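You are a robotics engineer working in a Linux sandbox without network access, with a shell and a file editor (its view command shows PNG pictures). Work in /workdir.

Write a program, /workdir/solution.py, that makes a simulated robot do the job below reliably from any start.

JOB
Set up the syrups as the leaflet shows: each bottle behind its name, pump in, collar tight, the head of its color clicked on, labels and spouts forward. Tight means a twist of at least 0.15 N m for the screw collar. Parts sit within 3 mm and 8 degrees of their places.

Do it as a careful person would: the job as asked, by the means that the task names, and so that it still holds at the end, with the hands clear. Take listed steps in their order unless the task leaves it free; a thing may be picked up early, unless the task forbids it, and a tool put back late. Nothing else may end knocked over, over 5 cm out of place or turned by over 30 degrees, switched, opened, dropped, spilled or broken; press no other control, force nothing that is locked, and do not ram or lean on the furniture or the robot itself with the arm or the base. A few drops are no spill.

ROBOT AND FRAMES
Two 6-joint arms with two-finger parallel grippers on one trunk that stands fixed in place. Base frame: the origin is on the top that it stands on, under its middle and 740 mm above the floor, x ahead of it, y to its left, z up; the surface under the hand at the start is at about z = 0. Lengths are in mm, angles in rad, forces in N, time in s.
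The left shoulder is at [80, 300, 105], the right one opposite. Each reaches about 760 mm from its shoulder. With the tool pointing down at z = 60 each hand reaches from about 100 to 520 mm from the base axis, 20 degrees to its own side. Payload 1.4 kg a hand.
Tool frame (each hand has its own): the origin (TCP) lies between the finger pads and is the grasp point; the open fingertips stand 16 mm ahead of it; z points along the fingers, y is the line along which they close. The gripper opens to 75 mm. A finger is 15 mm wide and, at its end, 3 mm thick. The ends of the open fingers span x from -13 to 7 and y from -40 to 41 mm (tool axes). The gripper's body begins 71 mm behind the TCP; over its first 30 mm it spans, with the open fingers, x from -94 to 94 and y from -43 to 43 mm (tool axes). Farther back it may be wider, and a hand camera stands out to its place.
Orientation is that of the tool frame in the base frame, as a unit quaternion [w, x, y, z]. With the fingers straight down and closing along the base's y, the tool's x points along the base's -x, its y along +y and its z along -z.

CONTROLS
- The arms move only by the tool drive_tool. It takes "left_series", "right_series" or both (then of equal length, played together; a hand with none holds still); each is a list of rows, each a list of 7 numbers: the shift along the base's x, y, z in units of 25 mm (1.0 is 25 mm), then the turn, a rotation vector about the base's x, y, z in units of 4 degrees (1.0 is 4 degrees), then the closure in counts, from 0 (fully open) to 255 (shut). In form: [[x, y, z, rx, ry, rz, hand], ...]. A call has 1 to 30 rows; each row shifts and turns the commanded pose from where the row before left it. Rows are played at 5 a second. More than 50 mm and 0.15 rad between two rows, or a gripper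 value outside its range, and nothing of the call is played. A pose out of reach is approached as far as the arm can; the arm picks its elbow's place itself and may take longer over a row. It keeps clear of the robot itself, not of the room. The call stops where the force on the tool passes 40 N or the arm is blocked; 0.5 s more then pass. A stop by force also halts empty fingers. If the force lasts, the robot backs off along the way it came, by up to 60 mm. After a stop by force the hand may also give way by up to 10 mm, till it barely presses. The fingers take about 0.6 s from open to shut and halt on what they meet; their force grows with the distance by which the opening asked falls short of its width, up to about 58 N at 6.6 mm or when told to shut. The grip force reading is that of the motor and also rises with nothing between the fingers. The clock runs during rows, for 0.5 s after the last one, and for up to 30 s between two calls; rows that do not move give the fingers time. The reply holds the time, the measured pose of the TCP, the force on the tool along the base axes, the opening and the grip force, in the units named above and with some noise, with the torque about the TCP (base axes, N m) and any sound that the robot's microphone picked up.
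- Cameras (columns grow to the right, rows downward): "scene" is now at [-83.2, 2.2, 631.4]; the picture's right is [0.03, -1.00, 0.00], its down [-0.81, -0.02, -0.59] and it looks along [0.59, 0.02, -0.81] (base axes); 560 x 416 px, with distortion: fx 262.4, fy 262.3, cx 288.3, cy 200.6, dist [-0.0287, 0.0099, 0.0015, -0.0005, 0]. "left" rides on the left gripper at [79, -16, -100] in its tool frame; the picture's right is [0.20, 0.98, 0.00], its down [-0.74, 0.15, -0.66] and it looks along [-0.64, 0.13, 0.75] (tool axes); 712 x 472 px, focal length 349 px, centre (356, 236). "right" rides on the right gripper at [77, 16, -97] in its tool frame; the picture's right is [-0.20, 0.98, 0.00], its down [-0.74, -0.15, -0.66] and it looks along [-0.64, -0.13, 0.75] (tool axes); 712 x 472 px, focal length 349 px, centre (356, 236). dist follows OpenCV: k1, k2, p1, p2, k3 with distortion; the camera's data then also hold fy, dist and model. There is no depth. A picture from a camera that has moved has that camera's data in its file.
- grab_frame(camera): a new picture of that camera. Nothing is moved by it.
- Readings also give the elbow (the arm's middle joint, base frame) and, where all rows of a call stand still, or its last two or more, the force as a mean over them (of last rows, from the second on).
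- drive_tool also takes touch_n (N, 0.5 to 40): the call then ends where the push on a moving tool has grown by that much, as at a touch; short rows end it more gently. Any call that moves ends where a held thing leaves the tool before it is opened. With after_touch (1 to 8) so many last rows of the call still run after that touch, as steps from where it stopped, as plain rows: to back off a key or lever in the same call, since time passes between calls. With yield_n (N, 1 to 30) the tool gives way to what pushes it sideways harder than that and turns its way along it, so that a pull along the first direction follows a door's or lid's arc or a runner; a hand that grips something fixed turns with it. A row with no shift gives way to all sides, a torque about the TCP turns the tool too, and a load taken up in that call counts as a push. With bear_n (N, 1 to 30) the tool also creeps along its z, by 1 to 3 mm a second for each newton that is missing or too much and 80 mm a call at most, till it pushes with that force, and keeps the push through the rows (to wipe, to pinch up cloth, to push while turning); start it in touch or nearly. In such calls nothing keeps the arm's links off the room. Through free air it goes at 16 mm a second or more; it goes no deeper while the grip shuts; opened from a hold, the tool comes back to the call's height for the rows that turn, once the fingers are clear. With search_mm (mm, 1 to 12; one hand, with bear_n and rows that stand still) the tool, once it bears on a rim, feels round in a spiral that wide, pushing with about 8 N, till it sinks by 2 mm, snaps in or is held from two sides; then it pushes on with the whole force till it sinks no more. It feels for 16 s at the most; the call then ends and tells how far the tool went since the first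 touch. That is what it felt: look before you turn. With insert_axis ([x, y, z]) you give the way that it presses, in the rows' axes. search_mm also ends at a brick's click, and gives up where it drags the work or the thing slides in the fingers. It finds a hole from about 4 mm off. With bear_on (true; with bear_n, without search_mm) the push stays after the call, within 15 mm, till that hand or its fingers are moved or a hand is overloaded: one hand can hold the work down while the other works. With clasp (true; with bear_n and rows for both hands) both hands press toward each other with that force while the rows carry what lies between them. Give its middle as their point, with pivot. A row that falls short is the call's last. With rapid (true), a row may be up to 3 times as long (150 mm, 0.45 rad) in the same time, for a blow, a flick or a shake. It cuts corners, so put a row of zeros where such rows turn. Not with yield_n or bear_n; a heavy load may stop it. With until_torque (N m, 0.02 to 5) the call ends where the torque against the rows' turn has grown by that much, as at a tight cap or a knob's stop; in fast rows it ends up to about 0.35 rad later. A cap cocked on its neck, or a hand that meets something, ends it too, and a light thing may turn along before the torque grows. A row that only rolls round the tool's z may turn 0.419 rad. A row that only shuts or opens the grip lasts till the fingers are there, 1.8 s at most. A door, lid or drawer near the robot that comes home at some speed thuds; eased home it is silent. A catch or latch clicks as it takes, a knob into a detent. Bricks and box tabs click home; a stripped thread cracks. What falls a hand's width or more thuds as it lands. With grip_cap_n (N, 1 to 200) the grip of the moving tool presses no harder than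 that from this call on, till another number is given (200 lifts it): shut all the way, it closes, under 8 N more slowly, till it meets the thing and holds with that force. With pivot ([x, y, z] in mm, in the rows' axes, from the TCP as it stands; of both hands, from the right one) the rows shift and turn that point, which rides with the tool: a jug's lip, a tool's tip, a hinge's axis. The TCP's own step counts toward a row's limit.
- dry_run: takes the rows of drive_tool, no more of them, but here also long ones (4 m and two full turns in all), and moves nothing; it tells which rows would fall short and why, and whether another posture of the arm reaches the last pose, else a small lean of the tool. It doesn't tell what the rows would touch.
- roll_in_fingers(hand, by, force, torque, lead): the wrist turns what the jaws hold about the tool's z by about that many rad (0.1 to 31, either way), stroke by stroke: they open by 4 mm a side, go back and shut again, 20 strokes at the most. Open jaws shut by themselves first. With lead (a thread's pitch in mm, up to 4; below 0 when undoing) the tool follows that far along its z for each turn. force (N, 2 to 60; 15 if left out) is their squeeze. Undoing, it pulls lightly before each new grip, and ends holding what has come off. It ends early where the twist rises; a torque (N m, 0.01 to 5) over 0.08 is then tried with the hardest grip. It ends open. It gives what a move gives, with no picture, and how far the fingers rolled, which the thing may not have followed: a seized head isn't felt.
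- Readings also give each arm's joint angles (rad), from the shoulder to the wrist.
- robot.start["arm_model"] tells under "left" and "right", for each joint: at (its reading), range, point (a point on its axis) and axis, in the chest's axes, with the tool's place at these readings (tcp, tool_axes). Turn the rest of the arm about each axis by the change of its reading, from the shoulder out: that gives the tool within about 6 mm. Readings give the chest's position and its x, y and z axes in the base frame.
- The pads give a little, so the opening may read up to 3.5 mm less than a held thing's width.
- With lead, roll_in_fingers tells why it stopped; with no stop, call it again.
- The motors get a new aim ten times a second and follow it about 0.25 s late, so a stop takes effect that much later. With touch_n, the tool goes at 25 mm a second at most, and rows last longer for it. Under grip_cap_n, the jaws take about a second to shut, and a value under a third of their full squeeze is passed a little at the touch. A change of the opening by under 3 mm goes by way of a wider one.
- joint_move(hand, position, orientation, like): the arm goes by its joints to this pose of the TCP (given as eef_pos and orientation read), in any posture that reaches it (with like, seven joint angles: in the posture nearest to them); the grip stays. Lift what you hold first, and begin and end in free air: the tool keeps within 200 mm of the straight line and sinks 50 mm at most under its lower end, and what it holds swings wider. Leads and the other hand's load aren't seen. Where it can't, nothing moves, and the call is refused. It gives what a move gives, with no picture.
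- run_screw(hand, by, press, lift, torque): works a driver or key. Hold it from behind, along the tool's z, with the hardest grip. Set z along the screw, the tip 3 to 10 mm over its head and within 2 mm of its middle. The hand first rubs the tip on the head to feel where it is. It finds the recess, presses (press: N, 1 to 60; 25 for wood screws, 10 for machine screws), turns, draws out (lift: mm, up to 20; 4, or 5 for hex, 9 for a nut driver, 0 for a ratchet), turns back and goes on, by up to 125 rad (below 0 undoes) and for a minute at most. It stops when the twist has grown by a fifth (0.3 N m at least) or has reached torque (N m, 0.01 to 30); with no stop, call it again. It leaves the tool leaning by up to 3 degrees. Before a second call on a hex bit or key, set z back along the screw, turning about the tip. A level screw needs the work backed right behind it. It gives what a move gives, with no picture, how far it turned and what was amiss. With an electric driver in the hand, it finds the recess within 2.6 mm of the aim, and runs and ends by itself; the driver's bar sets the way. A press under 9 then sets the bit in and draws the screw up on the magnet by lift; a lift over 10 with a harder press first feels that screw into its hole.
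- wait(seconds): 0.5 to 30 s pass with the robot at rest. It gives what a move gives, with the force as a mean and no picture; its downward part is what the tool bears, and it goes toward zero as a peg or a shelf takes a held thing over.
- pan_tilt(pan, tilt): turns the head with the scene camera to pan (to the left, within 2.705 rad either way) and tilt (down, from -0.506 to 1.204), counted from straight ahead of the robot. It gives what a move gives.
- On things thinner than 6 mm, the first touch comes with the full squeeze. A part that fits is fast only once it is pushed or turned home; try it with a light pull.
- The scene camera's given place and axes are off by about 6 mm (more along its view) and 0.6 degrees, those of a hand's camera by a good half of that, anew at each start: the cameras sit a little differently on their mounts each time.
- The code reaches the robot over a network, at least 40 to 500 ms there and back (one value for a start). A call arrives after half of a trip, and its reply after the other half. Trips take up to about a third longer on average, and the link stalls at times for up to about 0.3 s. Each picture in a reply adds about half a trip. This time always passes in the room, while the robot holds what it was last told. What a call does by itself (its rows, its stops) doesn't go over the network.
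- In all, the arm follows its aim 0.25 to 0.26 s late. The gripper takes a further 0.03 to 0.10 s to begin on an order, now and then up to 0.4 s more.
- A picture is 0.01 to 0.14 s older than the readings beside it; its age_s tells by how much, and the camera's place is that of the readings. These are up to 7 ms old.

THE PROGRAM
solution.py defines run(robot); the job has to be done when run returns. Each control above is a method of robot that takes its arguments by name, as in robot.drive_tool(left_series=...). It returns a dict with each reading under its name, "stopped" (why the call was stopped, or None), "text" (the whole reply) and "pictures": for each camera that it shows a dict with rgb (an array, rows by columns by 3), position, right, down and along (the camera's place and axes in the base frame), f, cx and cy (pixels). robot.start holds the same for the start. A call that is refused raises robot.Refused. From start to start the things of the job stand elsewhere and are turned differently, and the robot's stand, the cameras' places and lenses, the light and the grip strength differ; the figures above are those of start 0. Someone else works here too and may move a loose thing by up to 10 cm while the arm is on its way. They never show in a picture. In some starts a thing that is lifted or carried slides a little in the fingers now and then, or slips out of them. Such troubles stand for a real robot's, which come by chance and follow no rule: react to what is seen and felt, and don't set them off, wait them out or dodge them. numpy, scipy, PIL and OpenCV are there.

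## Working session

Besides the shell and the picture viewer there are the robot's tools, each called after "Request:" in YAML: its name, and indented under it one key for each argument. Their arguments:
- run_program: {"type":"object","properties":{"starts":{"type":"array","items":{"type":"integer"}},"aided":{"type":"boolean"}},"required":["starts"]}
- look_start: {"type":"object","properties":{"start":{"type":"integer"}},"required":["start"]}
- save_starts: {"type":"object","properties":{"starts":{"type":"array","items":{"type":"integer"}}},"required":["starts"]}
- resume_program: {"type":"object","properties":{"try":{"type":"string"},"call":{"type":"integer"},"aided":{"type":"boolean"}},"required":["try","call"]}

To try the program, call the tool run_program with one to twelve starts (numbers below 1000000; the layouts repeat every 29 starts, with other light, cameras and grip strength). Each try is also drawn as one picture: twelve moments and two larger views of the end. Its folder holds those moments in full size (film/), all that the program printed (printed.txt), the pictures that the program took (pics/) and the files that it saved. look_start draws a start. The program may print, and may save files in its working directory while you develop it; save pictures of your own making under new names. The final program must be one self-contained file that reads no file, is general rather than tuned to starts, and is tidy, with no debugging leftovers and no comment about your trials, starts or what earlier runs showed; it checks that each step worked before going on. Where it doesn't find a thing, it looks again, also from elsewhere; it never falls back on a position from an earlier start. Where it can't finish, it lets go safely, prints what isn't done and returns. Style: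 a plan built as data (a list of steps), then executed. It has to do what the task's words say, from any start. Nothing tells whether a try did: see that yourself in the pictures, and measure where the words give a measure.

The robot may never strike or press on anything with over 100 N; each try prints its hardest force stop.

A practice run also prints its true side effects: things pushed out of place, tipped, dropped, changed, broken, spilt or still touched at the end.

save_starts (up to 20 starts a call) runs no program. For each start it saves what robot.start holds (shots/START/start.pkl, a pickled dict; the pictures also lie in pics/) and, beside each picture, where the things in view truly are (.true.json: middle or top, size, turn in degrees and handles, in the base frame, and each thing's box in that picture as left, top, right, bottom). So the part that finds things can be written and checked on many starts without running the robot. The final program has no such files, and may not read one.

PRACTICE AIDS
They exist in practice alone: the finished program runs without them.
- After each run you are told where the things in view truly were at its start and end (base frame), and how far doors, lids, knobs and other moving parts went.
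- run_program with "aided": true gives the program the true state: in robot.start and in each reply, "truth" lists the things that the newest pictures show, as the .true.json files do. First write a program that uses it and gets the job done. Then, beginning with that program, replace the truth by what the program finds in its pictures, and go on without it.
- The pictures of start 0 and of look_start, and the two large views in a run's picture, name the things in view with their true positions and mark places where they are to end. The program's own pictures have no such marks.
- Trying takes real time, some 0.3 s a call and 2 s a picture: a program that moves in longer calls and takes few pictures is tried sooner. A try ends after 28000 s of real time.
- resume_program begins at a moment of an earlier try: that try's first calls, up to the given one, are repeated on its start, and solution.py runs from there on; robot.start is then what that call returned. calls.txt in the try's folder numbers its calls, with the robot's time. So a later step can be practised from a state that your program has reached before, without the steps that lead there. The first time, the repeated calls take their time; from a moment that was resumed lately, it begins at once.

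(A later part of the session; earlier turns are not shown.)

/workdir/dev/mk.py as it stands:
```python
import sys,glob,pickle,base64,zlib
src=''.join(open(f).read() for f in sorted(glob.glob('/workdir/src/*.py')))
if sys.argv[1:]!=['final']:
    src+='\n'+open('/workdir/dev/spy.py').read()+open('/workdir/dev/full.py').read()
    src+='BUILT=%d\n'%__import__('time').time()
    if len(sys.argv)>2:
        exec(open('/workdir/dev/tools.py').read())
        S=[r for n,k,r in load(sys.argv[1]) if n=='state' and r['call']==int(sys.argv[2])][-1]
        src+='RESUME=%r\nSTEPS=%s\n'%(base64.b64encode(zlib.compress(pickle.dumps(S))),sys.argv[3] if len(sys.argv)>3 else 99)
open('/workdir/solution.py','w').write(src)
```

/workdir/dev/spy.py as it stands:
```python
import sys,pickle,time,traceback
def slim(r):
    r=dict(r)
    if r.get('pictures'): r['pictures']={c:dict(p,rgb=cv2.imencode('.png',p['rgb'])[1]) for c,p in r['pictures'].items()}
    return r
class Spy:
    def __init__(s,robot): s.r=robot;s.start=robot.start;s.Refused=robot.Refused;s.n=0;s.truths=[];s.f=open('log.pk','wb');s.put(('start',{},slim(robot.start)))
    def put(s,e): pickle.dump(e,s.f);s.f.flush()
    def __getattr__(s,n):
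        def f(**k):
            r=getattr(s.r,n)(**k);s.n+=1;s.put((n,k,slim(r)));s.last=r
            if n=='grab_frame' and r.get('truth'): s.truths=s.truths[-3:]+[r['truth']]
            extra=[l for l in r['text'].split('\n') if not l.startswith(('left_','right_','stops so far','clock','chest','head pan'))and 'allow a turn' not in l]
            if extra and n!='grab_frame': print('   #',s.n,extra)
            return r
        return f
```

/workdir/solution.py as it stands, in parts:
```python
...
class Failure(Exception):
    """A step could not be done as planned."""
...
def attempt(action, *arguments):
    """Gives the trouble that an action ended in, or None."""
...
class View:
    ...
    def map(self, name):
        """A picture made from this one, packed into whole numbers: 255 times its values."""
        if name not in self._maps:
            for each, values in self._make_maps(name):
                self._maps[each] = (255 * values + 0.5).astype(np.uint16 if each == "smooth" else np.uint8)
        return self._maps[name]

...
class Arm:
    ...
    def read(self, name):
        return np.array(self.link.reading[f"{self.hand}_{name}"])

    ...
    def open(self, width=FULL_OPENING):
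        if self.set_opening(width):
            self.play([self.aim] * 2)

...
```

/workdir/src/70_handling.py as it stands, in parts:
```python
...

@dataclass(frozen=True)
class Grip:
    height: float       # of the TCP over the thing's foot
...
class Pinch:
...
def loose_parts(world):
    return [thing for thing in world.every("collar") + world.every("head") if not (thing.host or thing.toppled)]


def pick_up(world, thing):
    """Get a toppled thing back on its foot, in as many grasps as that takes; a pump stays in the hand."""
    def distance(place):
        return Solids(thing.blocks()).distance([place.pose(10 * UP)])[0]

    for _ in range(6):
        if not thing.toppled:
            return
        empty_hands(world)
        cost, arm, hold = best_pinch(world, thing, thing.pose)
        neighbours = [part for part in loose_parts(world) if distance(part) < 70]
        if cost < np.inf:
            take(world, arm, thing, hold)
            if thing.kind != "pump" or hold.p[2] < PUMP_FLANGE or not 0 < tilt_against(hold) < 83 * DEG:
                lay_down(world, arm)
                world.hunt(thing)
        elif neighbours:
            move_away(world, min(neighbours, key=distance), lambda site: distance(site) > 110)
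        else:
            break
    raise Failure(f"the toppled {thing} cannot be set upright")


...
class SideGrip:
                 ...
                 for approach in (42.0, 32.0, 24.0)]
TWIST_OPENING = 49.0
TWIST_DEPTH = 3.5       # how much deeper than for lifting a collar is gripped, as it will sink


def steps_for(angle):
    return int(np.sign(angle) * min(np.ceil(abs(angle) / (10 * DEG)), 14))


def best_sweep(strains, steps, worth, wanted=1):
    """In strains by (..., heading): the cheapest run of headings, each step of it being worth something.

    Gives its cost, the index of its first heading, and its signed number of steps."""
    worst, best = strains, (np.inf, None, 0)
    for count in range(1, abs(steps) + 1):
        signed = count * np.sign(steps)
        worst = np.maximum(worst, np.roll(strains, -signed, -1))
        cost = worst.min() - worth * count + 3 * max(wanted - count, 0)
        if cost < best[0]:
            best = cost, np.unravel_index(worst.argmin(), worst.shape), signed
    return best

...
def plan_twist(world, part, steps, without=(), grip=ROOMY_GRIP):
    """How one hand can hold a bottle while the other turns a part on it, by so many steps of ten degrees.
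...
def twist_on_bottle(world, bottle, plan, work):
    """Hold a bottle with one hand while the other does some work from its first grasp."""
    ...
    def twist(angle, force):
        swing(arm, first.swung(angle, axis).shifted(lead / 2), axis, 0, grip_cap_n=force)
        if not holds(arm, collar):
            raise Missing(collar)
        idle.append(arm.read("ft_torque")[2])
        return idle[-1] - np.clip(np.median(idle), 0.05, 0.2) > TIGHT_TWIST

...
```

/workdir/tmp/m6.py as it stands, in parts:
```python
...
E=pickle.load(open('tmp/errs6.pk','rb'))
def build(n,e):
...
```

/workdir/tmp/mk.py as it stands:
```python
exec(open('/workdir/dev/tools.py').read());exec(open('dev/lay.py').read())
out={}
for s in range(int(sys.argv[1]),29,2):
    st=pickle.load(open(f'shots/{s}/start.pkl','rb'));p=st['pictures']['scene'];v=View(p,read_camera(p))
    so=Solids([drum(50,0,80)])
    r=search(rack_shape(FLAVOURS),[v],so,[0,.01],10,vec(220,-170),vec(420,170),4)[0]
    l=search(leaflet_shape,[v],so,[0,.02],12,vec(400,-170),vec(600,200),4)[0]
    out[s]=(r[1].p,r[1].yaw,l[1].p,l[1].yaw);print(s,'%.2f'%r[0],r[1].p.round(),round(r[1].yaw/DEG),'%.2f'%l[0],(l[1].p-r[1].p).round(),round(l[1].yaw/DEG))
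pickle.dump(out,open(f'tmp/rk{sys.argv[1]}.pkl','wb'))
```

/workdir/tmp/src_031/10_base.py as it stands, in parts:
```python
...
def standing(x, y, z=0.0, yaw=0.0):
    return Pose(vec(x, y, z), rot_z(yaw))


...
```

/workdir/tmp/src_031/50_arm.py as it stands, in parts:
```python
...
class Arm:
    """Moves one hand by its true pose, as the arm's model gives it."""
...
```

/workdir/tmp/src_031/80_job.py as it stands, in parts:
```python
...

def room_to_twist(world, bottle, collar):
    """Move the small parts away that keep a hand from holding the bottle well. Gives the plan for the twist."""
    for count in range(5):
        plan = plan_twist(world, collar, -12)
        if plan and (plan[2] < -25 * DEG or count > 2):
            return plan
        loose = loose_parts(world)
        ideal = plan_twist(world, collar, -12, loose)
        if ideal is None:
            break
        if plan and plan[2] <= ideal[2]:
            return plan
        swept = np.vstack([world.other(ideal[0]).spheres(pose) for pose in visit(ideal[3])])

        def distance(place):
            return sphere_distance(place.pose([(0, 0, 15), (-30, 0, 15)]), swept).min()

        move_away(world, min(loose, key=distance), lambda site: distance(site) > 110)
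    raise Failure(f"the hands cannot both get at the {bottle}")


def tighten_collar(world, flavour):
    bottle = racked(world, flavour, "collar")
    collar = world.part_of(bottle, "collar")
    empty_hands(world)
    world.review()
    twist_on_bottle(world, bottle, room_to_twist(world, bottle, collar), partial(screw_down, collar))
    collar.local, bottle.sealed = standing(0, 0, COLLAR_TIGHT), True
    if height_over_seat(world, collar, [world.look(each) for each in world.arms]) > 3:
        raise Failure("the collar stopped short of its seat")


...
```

```bash
cd /workdir && python - <<'E'
p='src/70_handling.py';s=open(p).read()
old=s[s.index('@dataclass(frozen=True)\nclass SideGrip'):s.index('def steps_for')]
s=s.replace(old,'''TWIST_OPENING = 49.0
TWIST_DEPTH = 3.5       # how much deeper than for lifting a collar is gripped, as it will sink


@dataclass(frozen=True)
class SideGrip:
    """How a hand may come to hold a bottle from the side."""
    opening: float
    approach: float
    headings: range     # degrees from the rack's front
    tilts: tuple
    heights: tuple


ROOMY_GRIP = SideGrip(68.0, 42.0, range(-96, 97, 8), (76, 83, 90, 95), (86, 101, 111))
CRAMPED_GRIPS = [SideGrip(63.0, approach, range(-40, 41, 2), (83, 90, 93, 96, 99), (86, 94, 99, 104, 109))
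                 for approach in (42.0, 32.0, 24.0)]


''')
open(p,'w').write(s)
p='src/80_job.py';s=open(p).read()
s=s.replace('''def room_to_twist(world, bottle, collar):
    """Move the small parts away that keep a hand from holding the bottle well. Gives the plan for the twist."""
    for count in range(5):
        plan = plan_twist(world, collar, -12)
''','''def room_to_twist(world, collar, grip):
    """Move the small parts away that keep a hand from holding a bottle well. Gives the plan for the twist, or None."""
    for count in range(5):
        plan = plan_twist(world, collar, -12, (), grip)
''')
s=s.replace("ideal = plan_twist(world, collar, -12, loose)","ideal = plan_twist(world, collar, -12, loose, grip)")
s=s.replace('''lambda site: distance(site) > 110)
    raise Failure(f"the hands cannot both get at the {bottle}")
''','''lambda site: distance(site) > 110)
    return None
''')
s=s.replace('''    twist_on_bottle(world, bottle, room_to_twist(world, bottle, collar), partial(screw_down, collar))
''','''    plan = next(filter(None, (room_to_twist(world, collar, grip) for grip in [ROOMY_GRIP] + CRAMPED_GRIPS)), None)
    if plan is None:
        raise Failure(f"the hands cannot both get at the {bottle}")
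    twist_on_bottle(world, bottle, plan, partial(screw_down, collar))
''')
open(p,'w').write(s)
E
cat > tmp/m10.py <<'E'
exec(open('/workdir/tmp/m6.py').read().split("if __name__=='__main__'")[0])
for i in map(int,sys.argv[1:]):
    w=build(11,E[i]);w.review=lambda *a:None;t=time.time()
    print(i,attempt(tighten_collar,w,'lavender'),attempt(tighten_collar,w,'mint'),'%.0f'%(time.time()-t),flush=True)
E
python dev/mk.py final; python dev/lint.py; diff tmp/solution_031.py solution.py
(timeout 100 python tmp/m10.py 0 6 > tmp/o0.txt 2>&1 &) ; timeout 100 python tmp/m10.py 1 21 > tmp/o1.txt 2>&1; sleep 1; grep -v "take\|leave" tmp/o0.txt tmp/o1.txt
```

```text
unused top run
unused local finger_shape eye
unused local rack_shape eye
unused local leaflet_shape eye
unused local stopover site
2868 lines
2424c2424
< HOLD_OPENING, HOLD_APPROACH, TWIST_OPENING = 68.0, 42.0, 49.0
---
> TWIST_OPENING = 49.0
2427a2428,2442
> @dataclass(frozen=True)
> class SideGrip:
>     """How a hand may come to hold a bottle from the side."""
>     opening: float
>     approach: float
>     headings: range     # degrees from the rack's front
>     tilts: tuple
>     heights: tuple
> 
> 
> ROOMY_GRIP = SideGrip(68.0, 42.0, range(-96, 97, 8), (76, 83, 90, 95), (86, 101, 111))
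> CRAMPED_GRIPS = [SideGrip(63.0, approach, range(-40, 41, 2), (83, 90, 93, 96, 99), (86, 94, 99, 104, 109))
>                  for approach in (42.0, 32.0, 24.0)]
> 
> 
2473c2488
< def plan_twist(world, part, steps, without=()):
---
> def plan_twist(world, part, steps, without=(), grip=ROOMY_GRIP):
2476c2491
<     Gives the turning arm, its first grasp, the angle of a stroke, and the other hand's pose; or None."""
---
>     Gives the turning arm, its first grasp, the angle of a stroke, and the other hand's pose and grip; or None."""
2484c2499
<         space = world.workspace(holder, solids, HOLD_OPENING)
---
>         space = world.workspace(holder, solids, grip.opening)
2489c2504
<         for heading, tilt, height in itertools.product(range(-96, 97, 8), (76, 83, 90, 95), (86, 101, 111)):
---
>         for heading, tilt, height in itertools.product(grip.headings, grip.tilts, grip.heights):
2492c2507
<             strain = space.strain([hold, backed(hold, HOLD_APPROACH), backed(hold, HOLD_APPROACH / 2)])
---
>             strain = space.strain([hold, backed(hold, grip.approach), backed(hold, grip.approach / 2)])
2501c2516
<                 best, least = (arm, grasps[index], stroke * 10 * DEG, hold), cost + strain
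---
>                 best, least = (arm, grasps[index], stroke * 10 * DEG, hold, grip), cost + strain
2507c2522
<     arm, first, stroke, hold = plan
---
>     arm, first, stroke, hold, grip = plan
2510,2511c2525,2526
<     holder.open(HOLD_OPENING)
<     world.travel(holder, backed(hold, HOLD_APPROACH))
---
>     holder.open(grip.opening)
>     world.travel(holder, backed(hold, grip.approach))
2522,2524c2537,2539
<     world.make_room(holder, [backed(hold, HOLD_APPROACH)], 10)
<     holder.open(HOLD_OPENING)
<     holder.line(backed(holder.aim, HOLD_APPROACH), 12)
---
>     world.make_room(holder, [backed(hold, grip.approach)], 10)
>     holder.open(grip.opening)
>     holder.line(backed(holder.aim, grip.approach), 12)
2677,2678c2692,2693
< def room_to_twist(world, bottle, collar):
<     """Move the small parts away that keep a hand from holding the bottle well. Gives the plan for the twist."""
---
> def room_to_twist(world, collar, grip):
>     """Move the small parts away that keep a hand from holding a bottle well. Gives the plan for the twist, or None."""
2680c2695
<         plan = plan_twist(world, collar, -12)
---
>         plan = plan_twist(world, collar, -12, (), grip)
2684c2699
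<         ideal = plan_twist(world, collar, -12, loose)
---
>         ideal = plan_twist(world, collar, -12, loose, grip)
2695c2710
<     raise Failure(f"the hands cannot both get at the {bottle}")
---
>     return None
2703c2718,2721
<     twist_on_bottle(world, bottle, room_to_twist(world, bottle, collar), partial(screw_down, collar))
---
>     plan = next(filter(None, (room_to_twist(world, collar, grip) for grip in [ROOMY_GRIP] + CRAMPED_GRIPS)), None)
>     if plan is None:
>         raise Failure(f"the hands cannot both get at the {bottle}")
>     twist_on_bottle(world, bottle, plan, partial(screw_down, collar))
tmp/o0.txt:      aim left False dist 969 off 12 elev 17
tmp/o0.txt:      ROUTE 11 1 left True 2.6s ['tighten_collar', 'twist_on_bottle', 'travel', 'fly'] [161. 543. 231.] head 64 tilt 18 -> [ 233. -256.  116.] head -20 tilt 96
tmp/o0.txt:      ROUTE 11 2 left True 2.7s ['make_room', 'park', 'travel', 'fly'] [ 263. -266.  120.] head -20 tilt 96 -> [174. 545. 235.] head 65 tilt 20
tmp/o0.txt:      aim left True dist 309 off 5 elev 13
tmp/o0.txt:      ROUTE 11 3 left True 3.3s ['tighten_collar', 'twist_on_bottle', 'travel', 'fly'] [271. 256.  55.] head -91 tilt 35 -> [ 223. -175.  113.] head -16 tilt 95
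tmp/o0.txt:      twist right tilt 31 from 60 stroke -50 | hold [ 263. -187.  117.] head -17 tilt 95
tmp/o0.txt:0 the lavender bottle is not where it should be None 36
tmp/o1.txt:      aim left False dist 971 off 1 elev 17
tmp/o1.txt:      ROUTE 11 1 left True 2.0s ['make_room', 'park', 'travel', 'fly'] [ 272. -263.  126.] head -18 tilt 96 -> [174. 545. 235.] head 65 tilt 20
tmp/o1.txt:      aim left True dist 309 off 6 elev 11
tmp/o1.txt:      ROUTE 11 2 left True 2.5s ['tighten_collar', 'twist_on_bottle', 'travel', 'fly'] [271. 255.  47.] head -91 tilt 35 -> [ 232. -171.  117.] head -16 tilt 90
tmp/o1.txt:      twist right tilt 39 from 70 stroke -50 | hold [ 273. -182.  118.] head -15 tilt 90
tmp/o1.txt:1 the lavender bottle is not where it should be None 25
tmp/o1.txt:      aim left True dist 309 off 5 elev 11
tmp/o1.txt:      ROUTE 11 1 left True 2.0s ['tighten_collar', 'twist_on_bottle', 'travel', 'fly'] [271. 259.  49.] head -91 tilt 35 -> [ 214. -182.  107.] head -20 tilt 83
```

```bash
cd /workdir && tail -n 12 tmp/o0.txt tmp/o1.txt; cat > tmp/m10.py <<'E'
exec(open('/workdir/tmp/m6.py').read().split("if __name__=='__main__'")[0])
shut0=Arm.shut
def shut(s,*a,**k):
    wide=60<s.opening<70;r=shut0(s,*a,**k)
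    return 52 if wide else r
Arm.shut=shut
for i in map(int,sys.argv[1:]):
    w=build(11,E[i]);w.review=lambda *a:None;t=time.time()
    for k,h in enumerate(loose_parts(w)): h.pose=standing(300+50*k,150+60*k,0,0)
    print('CASE',i,attempt(tighten_collar,w,'lavender'),[attempt(w.park,a) for a in w.arms[::-1]],'%.0f'%(time.time()-t),flush=True)
E
(timeout 80 python tmp/m10.py 0 6 4 10 > tmp/o0.txt 2>&1 &) ; timeout 80 python tmp/m10.py 1 21 17 8 > tmp/o1.txt 2>&1; sleep 1; grep -h "twist right\|CASE" tmp/o0.txt tmp/o1.txt
```

```text
==> tmp/o0.txt <==
      ROUTE 11 3 left True 3.3s ['tighten_collar', 'twist_on_bottle', 'travel', 'fly'] [271. 256.  55.] head -91 tilt 35 -> [ 223. -175.  113.] head -16 tilt 95
      twist right tilt 31 from 60 stroke -50 | hold [ 263. -187.  117.] head -17 tilt 95
0 the lavender bottle is not where it should be None 36
      take mint head right [ 168. -268.   22.] head 84 tilt 9
      aim left False dist 971 off 4 elev 17
      leave right [ 248. -481.   19.] head 11 tilt 8 room 34
      ROUTE 11 1 left True 2.6s ['tighten_collar', 'twist_on_bottle', 'travel', 'fly'] [173. 548. 236.] head 65 tilt 21 -> [ 232. -254.  118.] head -20 tilt 99
      take lemon head right [ 170. -163.   22.] head 12 tilt 23
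      aim left True dist 309 off 6 elev 14
      leave right [324.  82.  19.] head 2 tilt 21 room 29
      twist right tilt 39 from 60 stroke -40 | hold [ 271. -189.  118.] head -17 tilt 95
6 the lavender bottle is not where it should be None 23

==> tmp/o1.txt <==
      take lemon head right [ 172. -157.   22.] head 12 tilt 23
      ROUTE 11 1 left True 2.0s ['make_room', 'park', 'travel', 'fly'] [ 272. -263.  126.] head -18 tilt 96 -> [174. 545. 235.] head 65 tilt 20
      aim left True dist 309 off 6 elev 11
      leave right [287.  82.  20.] head 0 tilt 23 room 32
      ROUTE 11 2 left True 2.5s ['tighten_collar', 'twist_on_bottle', 'travel', 'fly'] [271. 255.  47.] head -91 tilt 35 -> [ 232. -171.  117.] head -16 tilt 90
      twist right tilt 39 from 70 stroke -50 | hold [ 273. -182.  118.] head -15 tilt 90
1 the lavender bottle is not where it should be None 25
      take lemon head right [ 153. -171.   22.] head 12 tilt 23
      aim left True dist 309 off 5 elev 11
      leave right [285.  83.  20.] head 2 tilt 22 room 30
      ROUTE 11 1 left True 2.0s ['tighten_collar', 'twist_on_bottle', 'travel', 'fly'] [271. 259.  49.] head -91 tilt 35 -> [ 214. -182.  107.] head -20 tilt 83
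21 no grasp takes the mint head to its place the mint bottle is not where it should be 32
      twist right tilt 39 from 40 stroke -30 | hold [ 263. -266.  120.] head -20 tilt 96
CASE 0 None [None, None] 13
      twist right tilt 31 from 30 stroke -30 | hold [ 271. -269.  126.] head -21 tilt 99
CASE 6 None [None, None] 6
      twist right tilt 31 from 40 stroke -30 | hold [ 265. -258.  120.] head -18 tilt 93
CASE 4 None [None, None] 14
      twist right tilt 31 from 40 stroke -30 | hold [ 272. -263.  125.] head -17 tilt 96
CASE 1 None [None, None] 7
      twist right tilt 39 from 40 stroke -30 | hold [ 253. -276.  120.] head -21 tilt 96
CASE 21 None [None, None] 13
      twist right tilt 31 from 30 stroke -30 | hold [ 271. -275.  126.] head -21 tilt 99
CASE 17 None [None, None] 9
      twist right tilt 39 from 40 stroke -30 | hold [ 274. -281.  120.] head -21 tilt 96
CASE 8 None [None, None] 8
```

```bash
cd /workdir && python dev/mk.py final && cp solution.py tmp/solution_032.py && cp -r src tmp/src_032 && python -m py_compile solution.py && awk 'length>120' solution.py | wc -l; pkill -f tmp/m10.py
```

```text
0
```

Request:
run_program:
  starts: [591,620]

```text
start 591: the program ran to its end; ended at 2616 s after 1405 calls; force stops 0; side effects: none; picture: runs/032_start591/film.png
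truly, at the start (base frame, mm): lemon syrup bottle middle [308.0, 346.0, 78.0], turned 165.0 degrees; syrup pump middle [403.0, -379.0, 94.0], turned -81.0 degrees; raspberry syrup bottle middle [291.0, 220.0, 78.0], turned -126.0 degrees; syrup pump middle [411.0, -428.0, 94.0], turned -81.0 degrees; mint syrup bottle middle [386.0, 20.0, 78.0], turned -104.0 degrees; syrup pump middle [419.0, -477.0, 94.0], turned -81.0 degrees; lavender syrup bottle middle [267.0, 127.0, 78.0], turned -109.0 degrees; syrup pump middle [426.0, -527.0, 94.0], turned -81.0 degrees; screw collar middle [309.0, -363.0, 10.0], turned -76.0 degrees; pump head middle [167.0, -166.0, 12.0], turned -78.0 degrees; pump head middle [117.0, -25.0, 12.0], turned -94.0 degrees; screw collar middle [305.0, -482.0, 10.0], turned -83.0 degrees; pump head middle [172.0, -279.0, 12.0], turned -16.0 degrees; pump head middle [140.0, -114.0, 12.0], turned -93.0 degrees; pump rack middle [275.0, -140.0, 22.0], turned -90.0 degrees; drying stand middle [415.0, -453.0, 68.0], turned -81.0 degrees
truly, at the end (base frame, mm): lemon syrup bottle middle [284.0, -21.0, 94.0], turned -89.0 degrees; syrup pump middle [284.0, -262.0, 130.0], turned -59.0 degrees; raspberry syrup bottle middle [284.0, -101.0, 94.0], turned -92.0 degrees; syrup pump middle [284.0, -181.0, 130.0], turned -22.0 degrees; mint syrup bottle middle [284.0, -181.0, 94.0], turned -85.0 degrees; syrup pump middle [284.0, -101.0, 130.0], turned -14.0 degrees; lavender syrup bottle middle [285.0, -261.0, 94.0], turned -90.0 degrees; syrup pump middle [283.0, -21.0, 130.0], turned 0.0 degrees; screw collar middle [284.0, -101.0, 168.0], turned -55.0 degrees; pump head middle [269.0, -21.0, 215.0], turned -91.0 degrees; screw collar middle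 [284.0, -21.0, 168.0], turned 118.0 degrees; pump head middle [270.0, -101.0, 216.0], turned -90.0 degrees; screw collar middle [285.0, -261.0, 168.0], turned -49.0 degrees; pump head middle [270.0, -183.0, 216.0], turned -86.0 degrees; screw collar middle [284.0, -181.0, 168.0], turned -46.0 degrees; pump head middle [270.0, -262.0, 215.0], turned -90.0 degrees
Done: move cornered parts into the open.
Done: stand the lavender bottle behind its name.
Done: stand the mint bottle behind its name.
Done: stand the raspberry bottle behind its name.
Done: stand the lemon bottle behind its name.
Done: turn the lavender label forward.
Done: turn the mint label forward.
Done: turn the raspberry label forward.
Done: turn the lemon label forward.
Done: put a pump into the lavender bottle.
Done: put a pump into the mint bottle.
Done: put a pump into the raspberry bottle.
Done: put a pump into the lemon bottle.
Done: slip a collar over the lavender pump.
Done: slip a collar over the mint pump.
Done: slip a collar over the raspberry pump.
Done: slip a collar over the lemon pump.
Could not screw the lavender collar tight: the right arm was stopped: it cannot reach a pose.
Done: screw the mint collar tight.
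Done: screw the raspberry collar tight.
Done: screw the lemon collar tight.
Done: screw the lavender collar tight.
Done: bring the lavender label back to the front.
Done: bring the mint label back to the front.
Done: bring the raspberry label back to the front.
Done: bring the lemon label back to the front.
Done: click the lavender head on.
Done: click the mint head on.
Done: click the raspberry head on.
Done: click the lemon head on.
Done: see that the lavender spout and label face forward.
Could not see that the mint spout and label face forward: the front of the mint bottle does not show.
Done: see that the raspberry spout and label face forward.
Done: see that the lemon spout and label face forward.
Done: see that the mint spout and label face forward.
All four syrups are set up.

start 620: the program ran to its end; ended at 2321 s after 1338 calls; force stops 0; side effects: none; picture: runs/032_start620/film.png
truly, at the start (base frame, mm): lemon syrup bottle middle [308.0, 346.0, 78.0], turned 165.0 degrees; syrup pump middle [403.0, -379.0, 94.0], turned -81.0 degrees; raspberry syrup bottle middle [290.0, 220.0, 78.0], turned -126.0 degrees; syrup pump middle [411.0, -428.0, 94.0], turned -81.0 degrees; mint syrup bottle middle [386.0, 20.0, 78.0], turned -104.0 degrees; syrup pump middle [419.0, -477.0, 94.0], turned -81.0 degrees; lavender syrup bottle middle [267.0, 127.0, 78.0], turned -109.0 degrees; syrup pump middle [426.0, -527.0, 94.0], turned -81.0 degrees; screw collar middle [309.0, -363.0, 10.0], turned -76.0 degrees; pump head middle [167.0, -166.0, 12.0], turned -78.0 degrees; pump head middle [117.0, -25.0, 12.0], turned -94.0 degrees; screw collar middle [305.0, -482.0, 10.0], turned -83.0 degrees; pump head middle [172.0, -279.0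, 12.0], turned -16.0 degrees; pump head middle [140.0, -114.0, 12.0], turned -93.0 degrees; pump rack middle [275.0, -140.0, 22.0], turned -90.0 degrees; drying stand middle [415.0, -453.0, 68.0], turned -81.0 degrees
truly, at the end (base frame, mm): lemon syrup bottle middle [285.0, -21.0, 94.0], turned -91.0 degrees; syrup pump middle [285.0, -262.0, 130.0], turned -71.0 degrees; raspberry syrup bottle middle [284.0, -101.0, 94.0], turned -90.0 degrees; syrup pump middle [285.0, -181.0, 130.0], turned -29.0 degrees; mint syrup bottle middle [285.0, -181.0, 94.0], turned -89.0 degrees; syrup pump middle [285.0, -101.0, 130.0], turned -11.0 degrees; lavender syrup bottle middle [285.0, -261.0, 94.0], turned -92.0 degrees; syrup pump middle [284.0, -21.0, 130.0], turned 2.0 degrees; screw collar middle [284.0, -101.0, 168.0], turned -60.0 degrees; pump head middle [270.0, -21.0, 215.0], turned -91.0 degrees; screw collar middle [285.0, -21.0, 168.0], turned 115.0 degrees; pump head middle [271.0, -102.0, 215.0], turned -90.0 degrees; screw collar middle [285.0, -261.0, 168.0], turned -49.0 degrees; pump head middle [271.0, -181.0, 215.0], turned -89.0 degrees; screw collar middle [285.0, -181.0, 168.0], turned -51.0 degrees; pump head middle [271.0, -262.0, 215.0], turned -90.0 degrees
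Done: move cornered parts into the open.
Done: stand the lavender bottle behind its name.
Done: stand the mint bottle behind its name.
Done: stand the raspberry bottle behind its name.
Done: stand the lemon bottle behind its name.
Done: turn the lavender label forward.
Done: turn the mint label forward.
Done: turn the raspberry label forward.
Done: turn the lemon label forward.
Done: put a pump into the lavender bottle.
Done: put a pump into the mint bottle.
Done: put a pump into the raspberry bottle.
Done: put a pump into the lemon bottle.
Done: slip a collar over the lavender pump.
Done: slip a collar over the mint pump.
Done: slip a collar over the raspberry pump.
Done: slip a collar over the lemon pump.
Could not screw the lavender collar tight: the right arm was stopped: it cannot reach a pose.
Done: screw the mint collar tight.
Done: screw the raspberry collar tight.
Done: screw the lemon collar tight.
Done: screw the lavender collar tight.
Done: bring the lavender label back to the front.
Could not bring the mint label back to the front: the front of the mint bottle does not show.
Done: bring the raspberry label back to the front.
Done: bring the lemon label back to the front.
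Done: bring the mint label back to the front.
Done: click the lavender head on.
Done: click the mint head on.
Done: click the raspberry head on.
Done: click the lemon head on.
Done: see that the lavender spout and label face forward.
Done: see that the mint spout and label face forward.
Done: see that the raspberry spout and label face forward.
Done: see that the lemon spout and label face forward.
All four syrups are set up.
```

```bash
cd /workdir && cmp solution.py tmp/solution_032.py && echo "same as last run"; grep -c "open(['\"]\|pickle\|truth" solution.py
```

```text
same as last run
0
```

View /workdir/runs/032_start620/film.png

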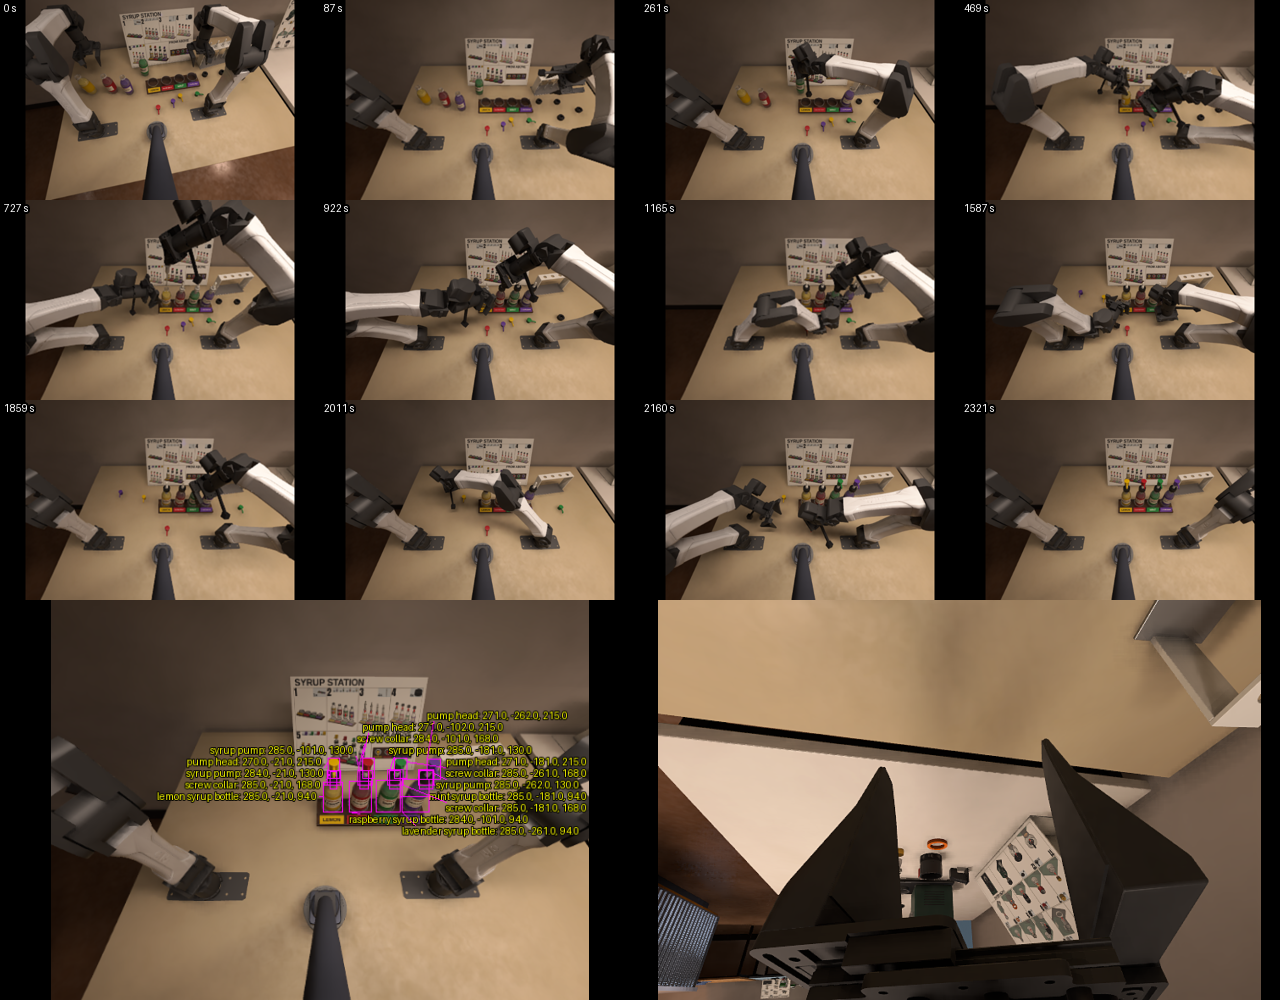

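View /workdir/runs/032_start591/film.png

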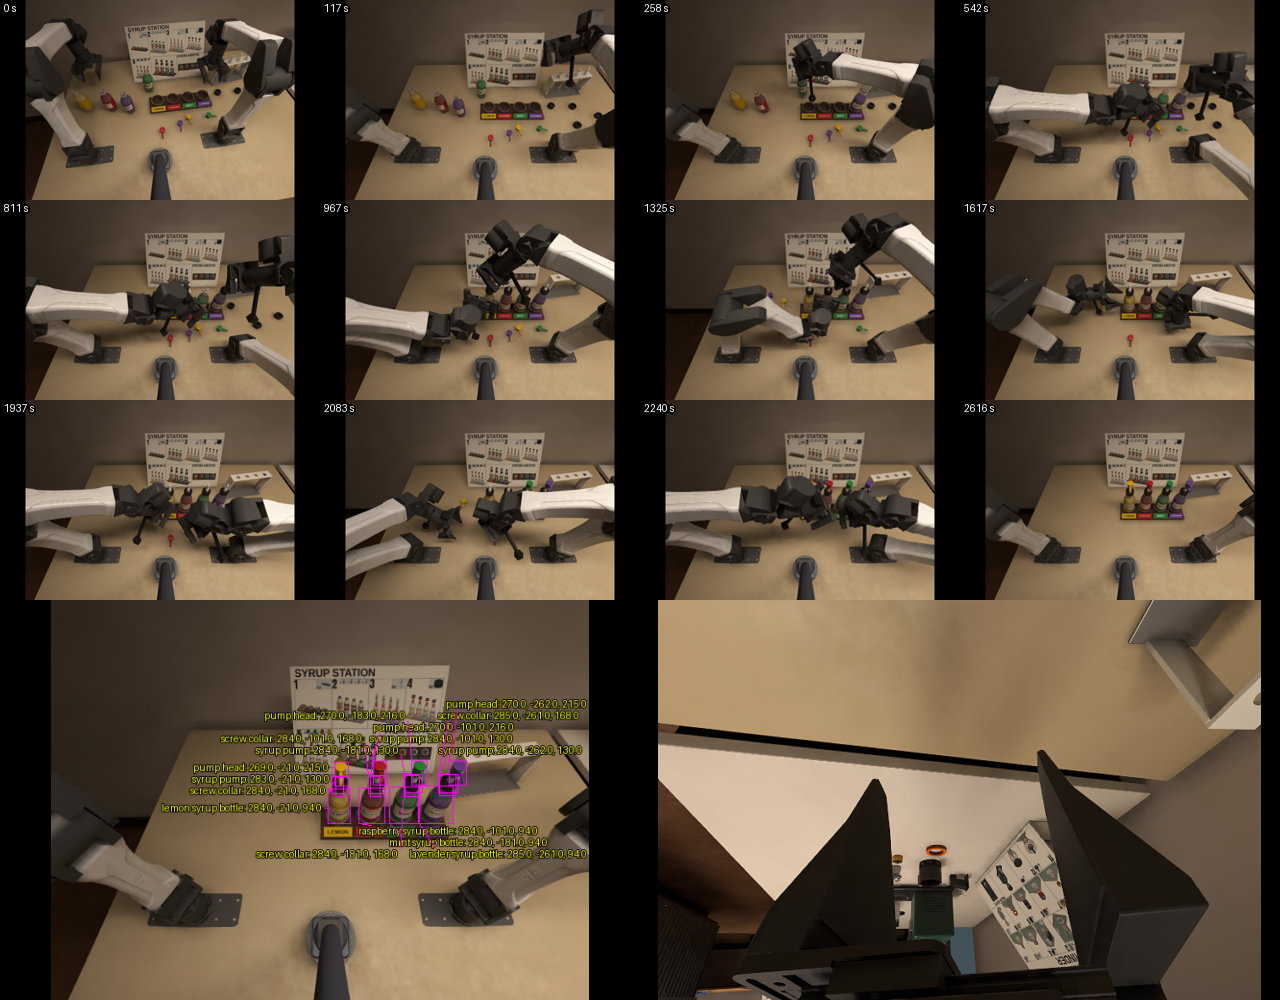

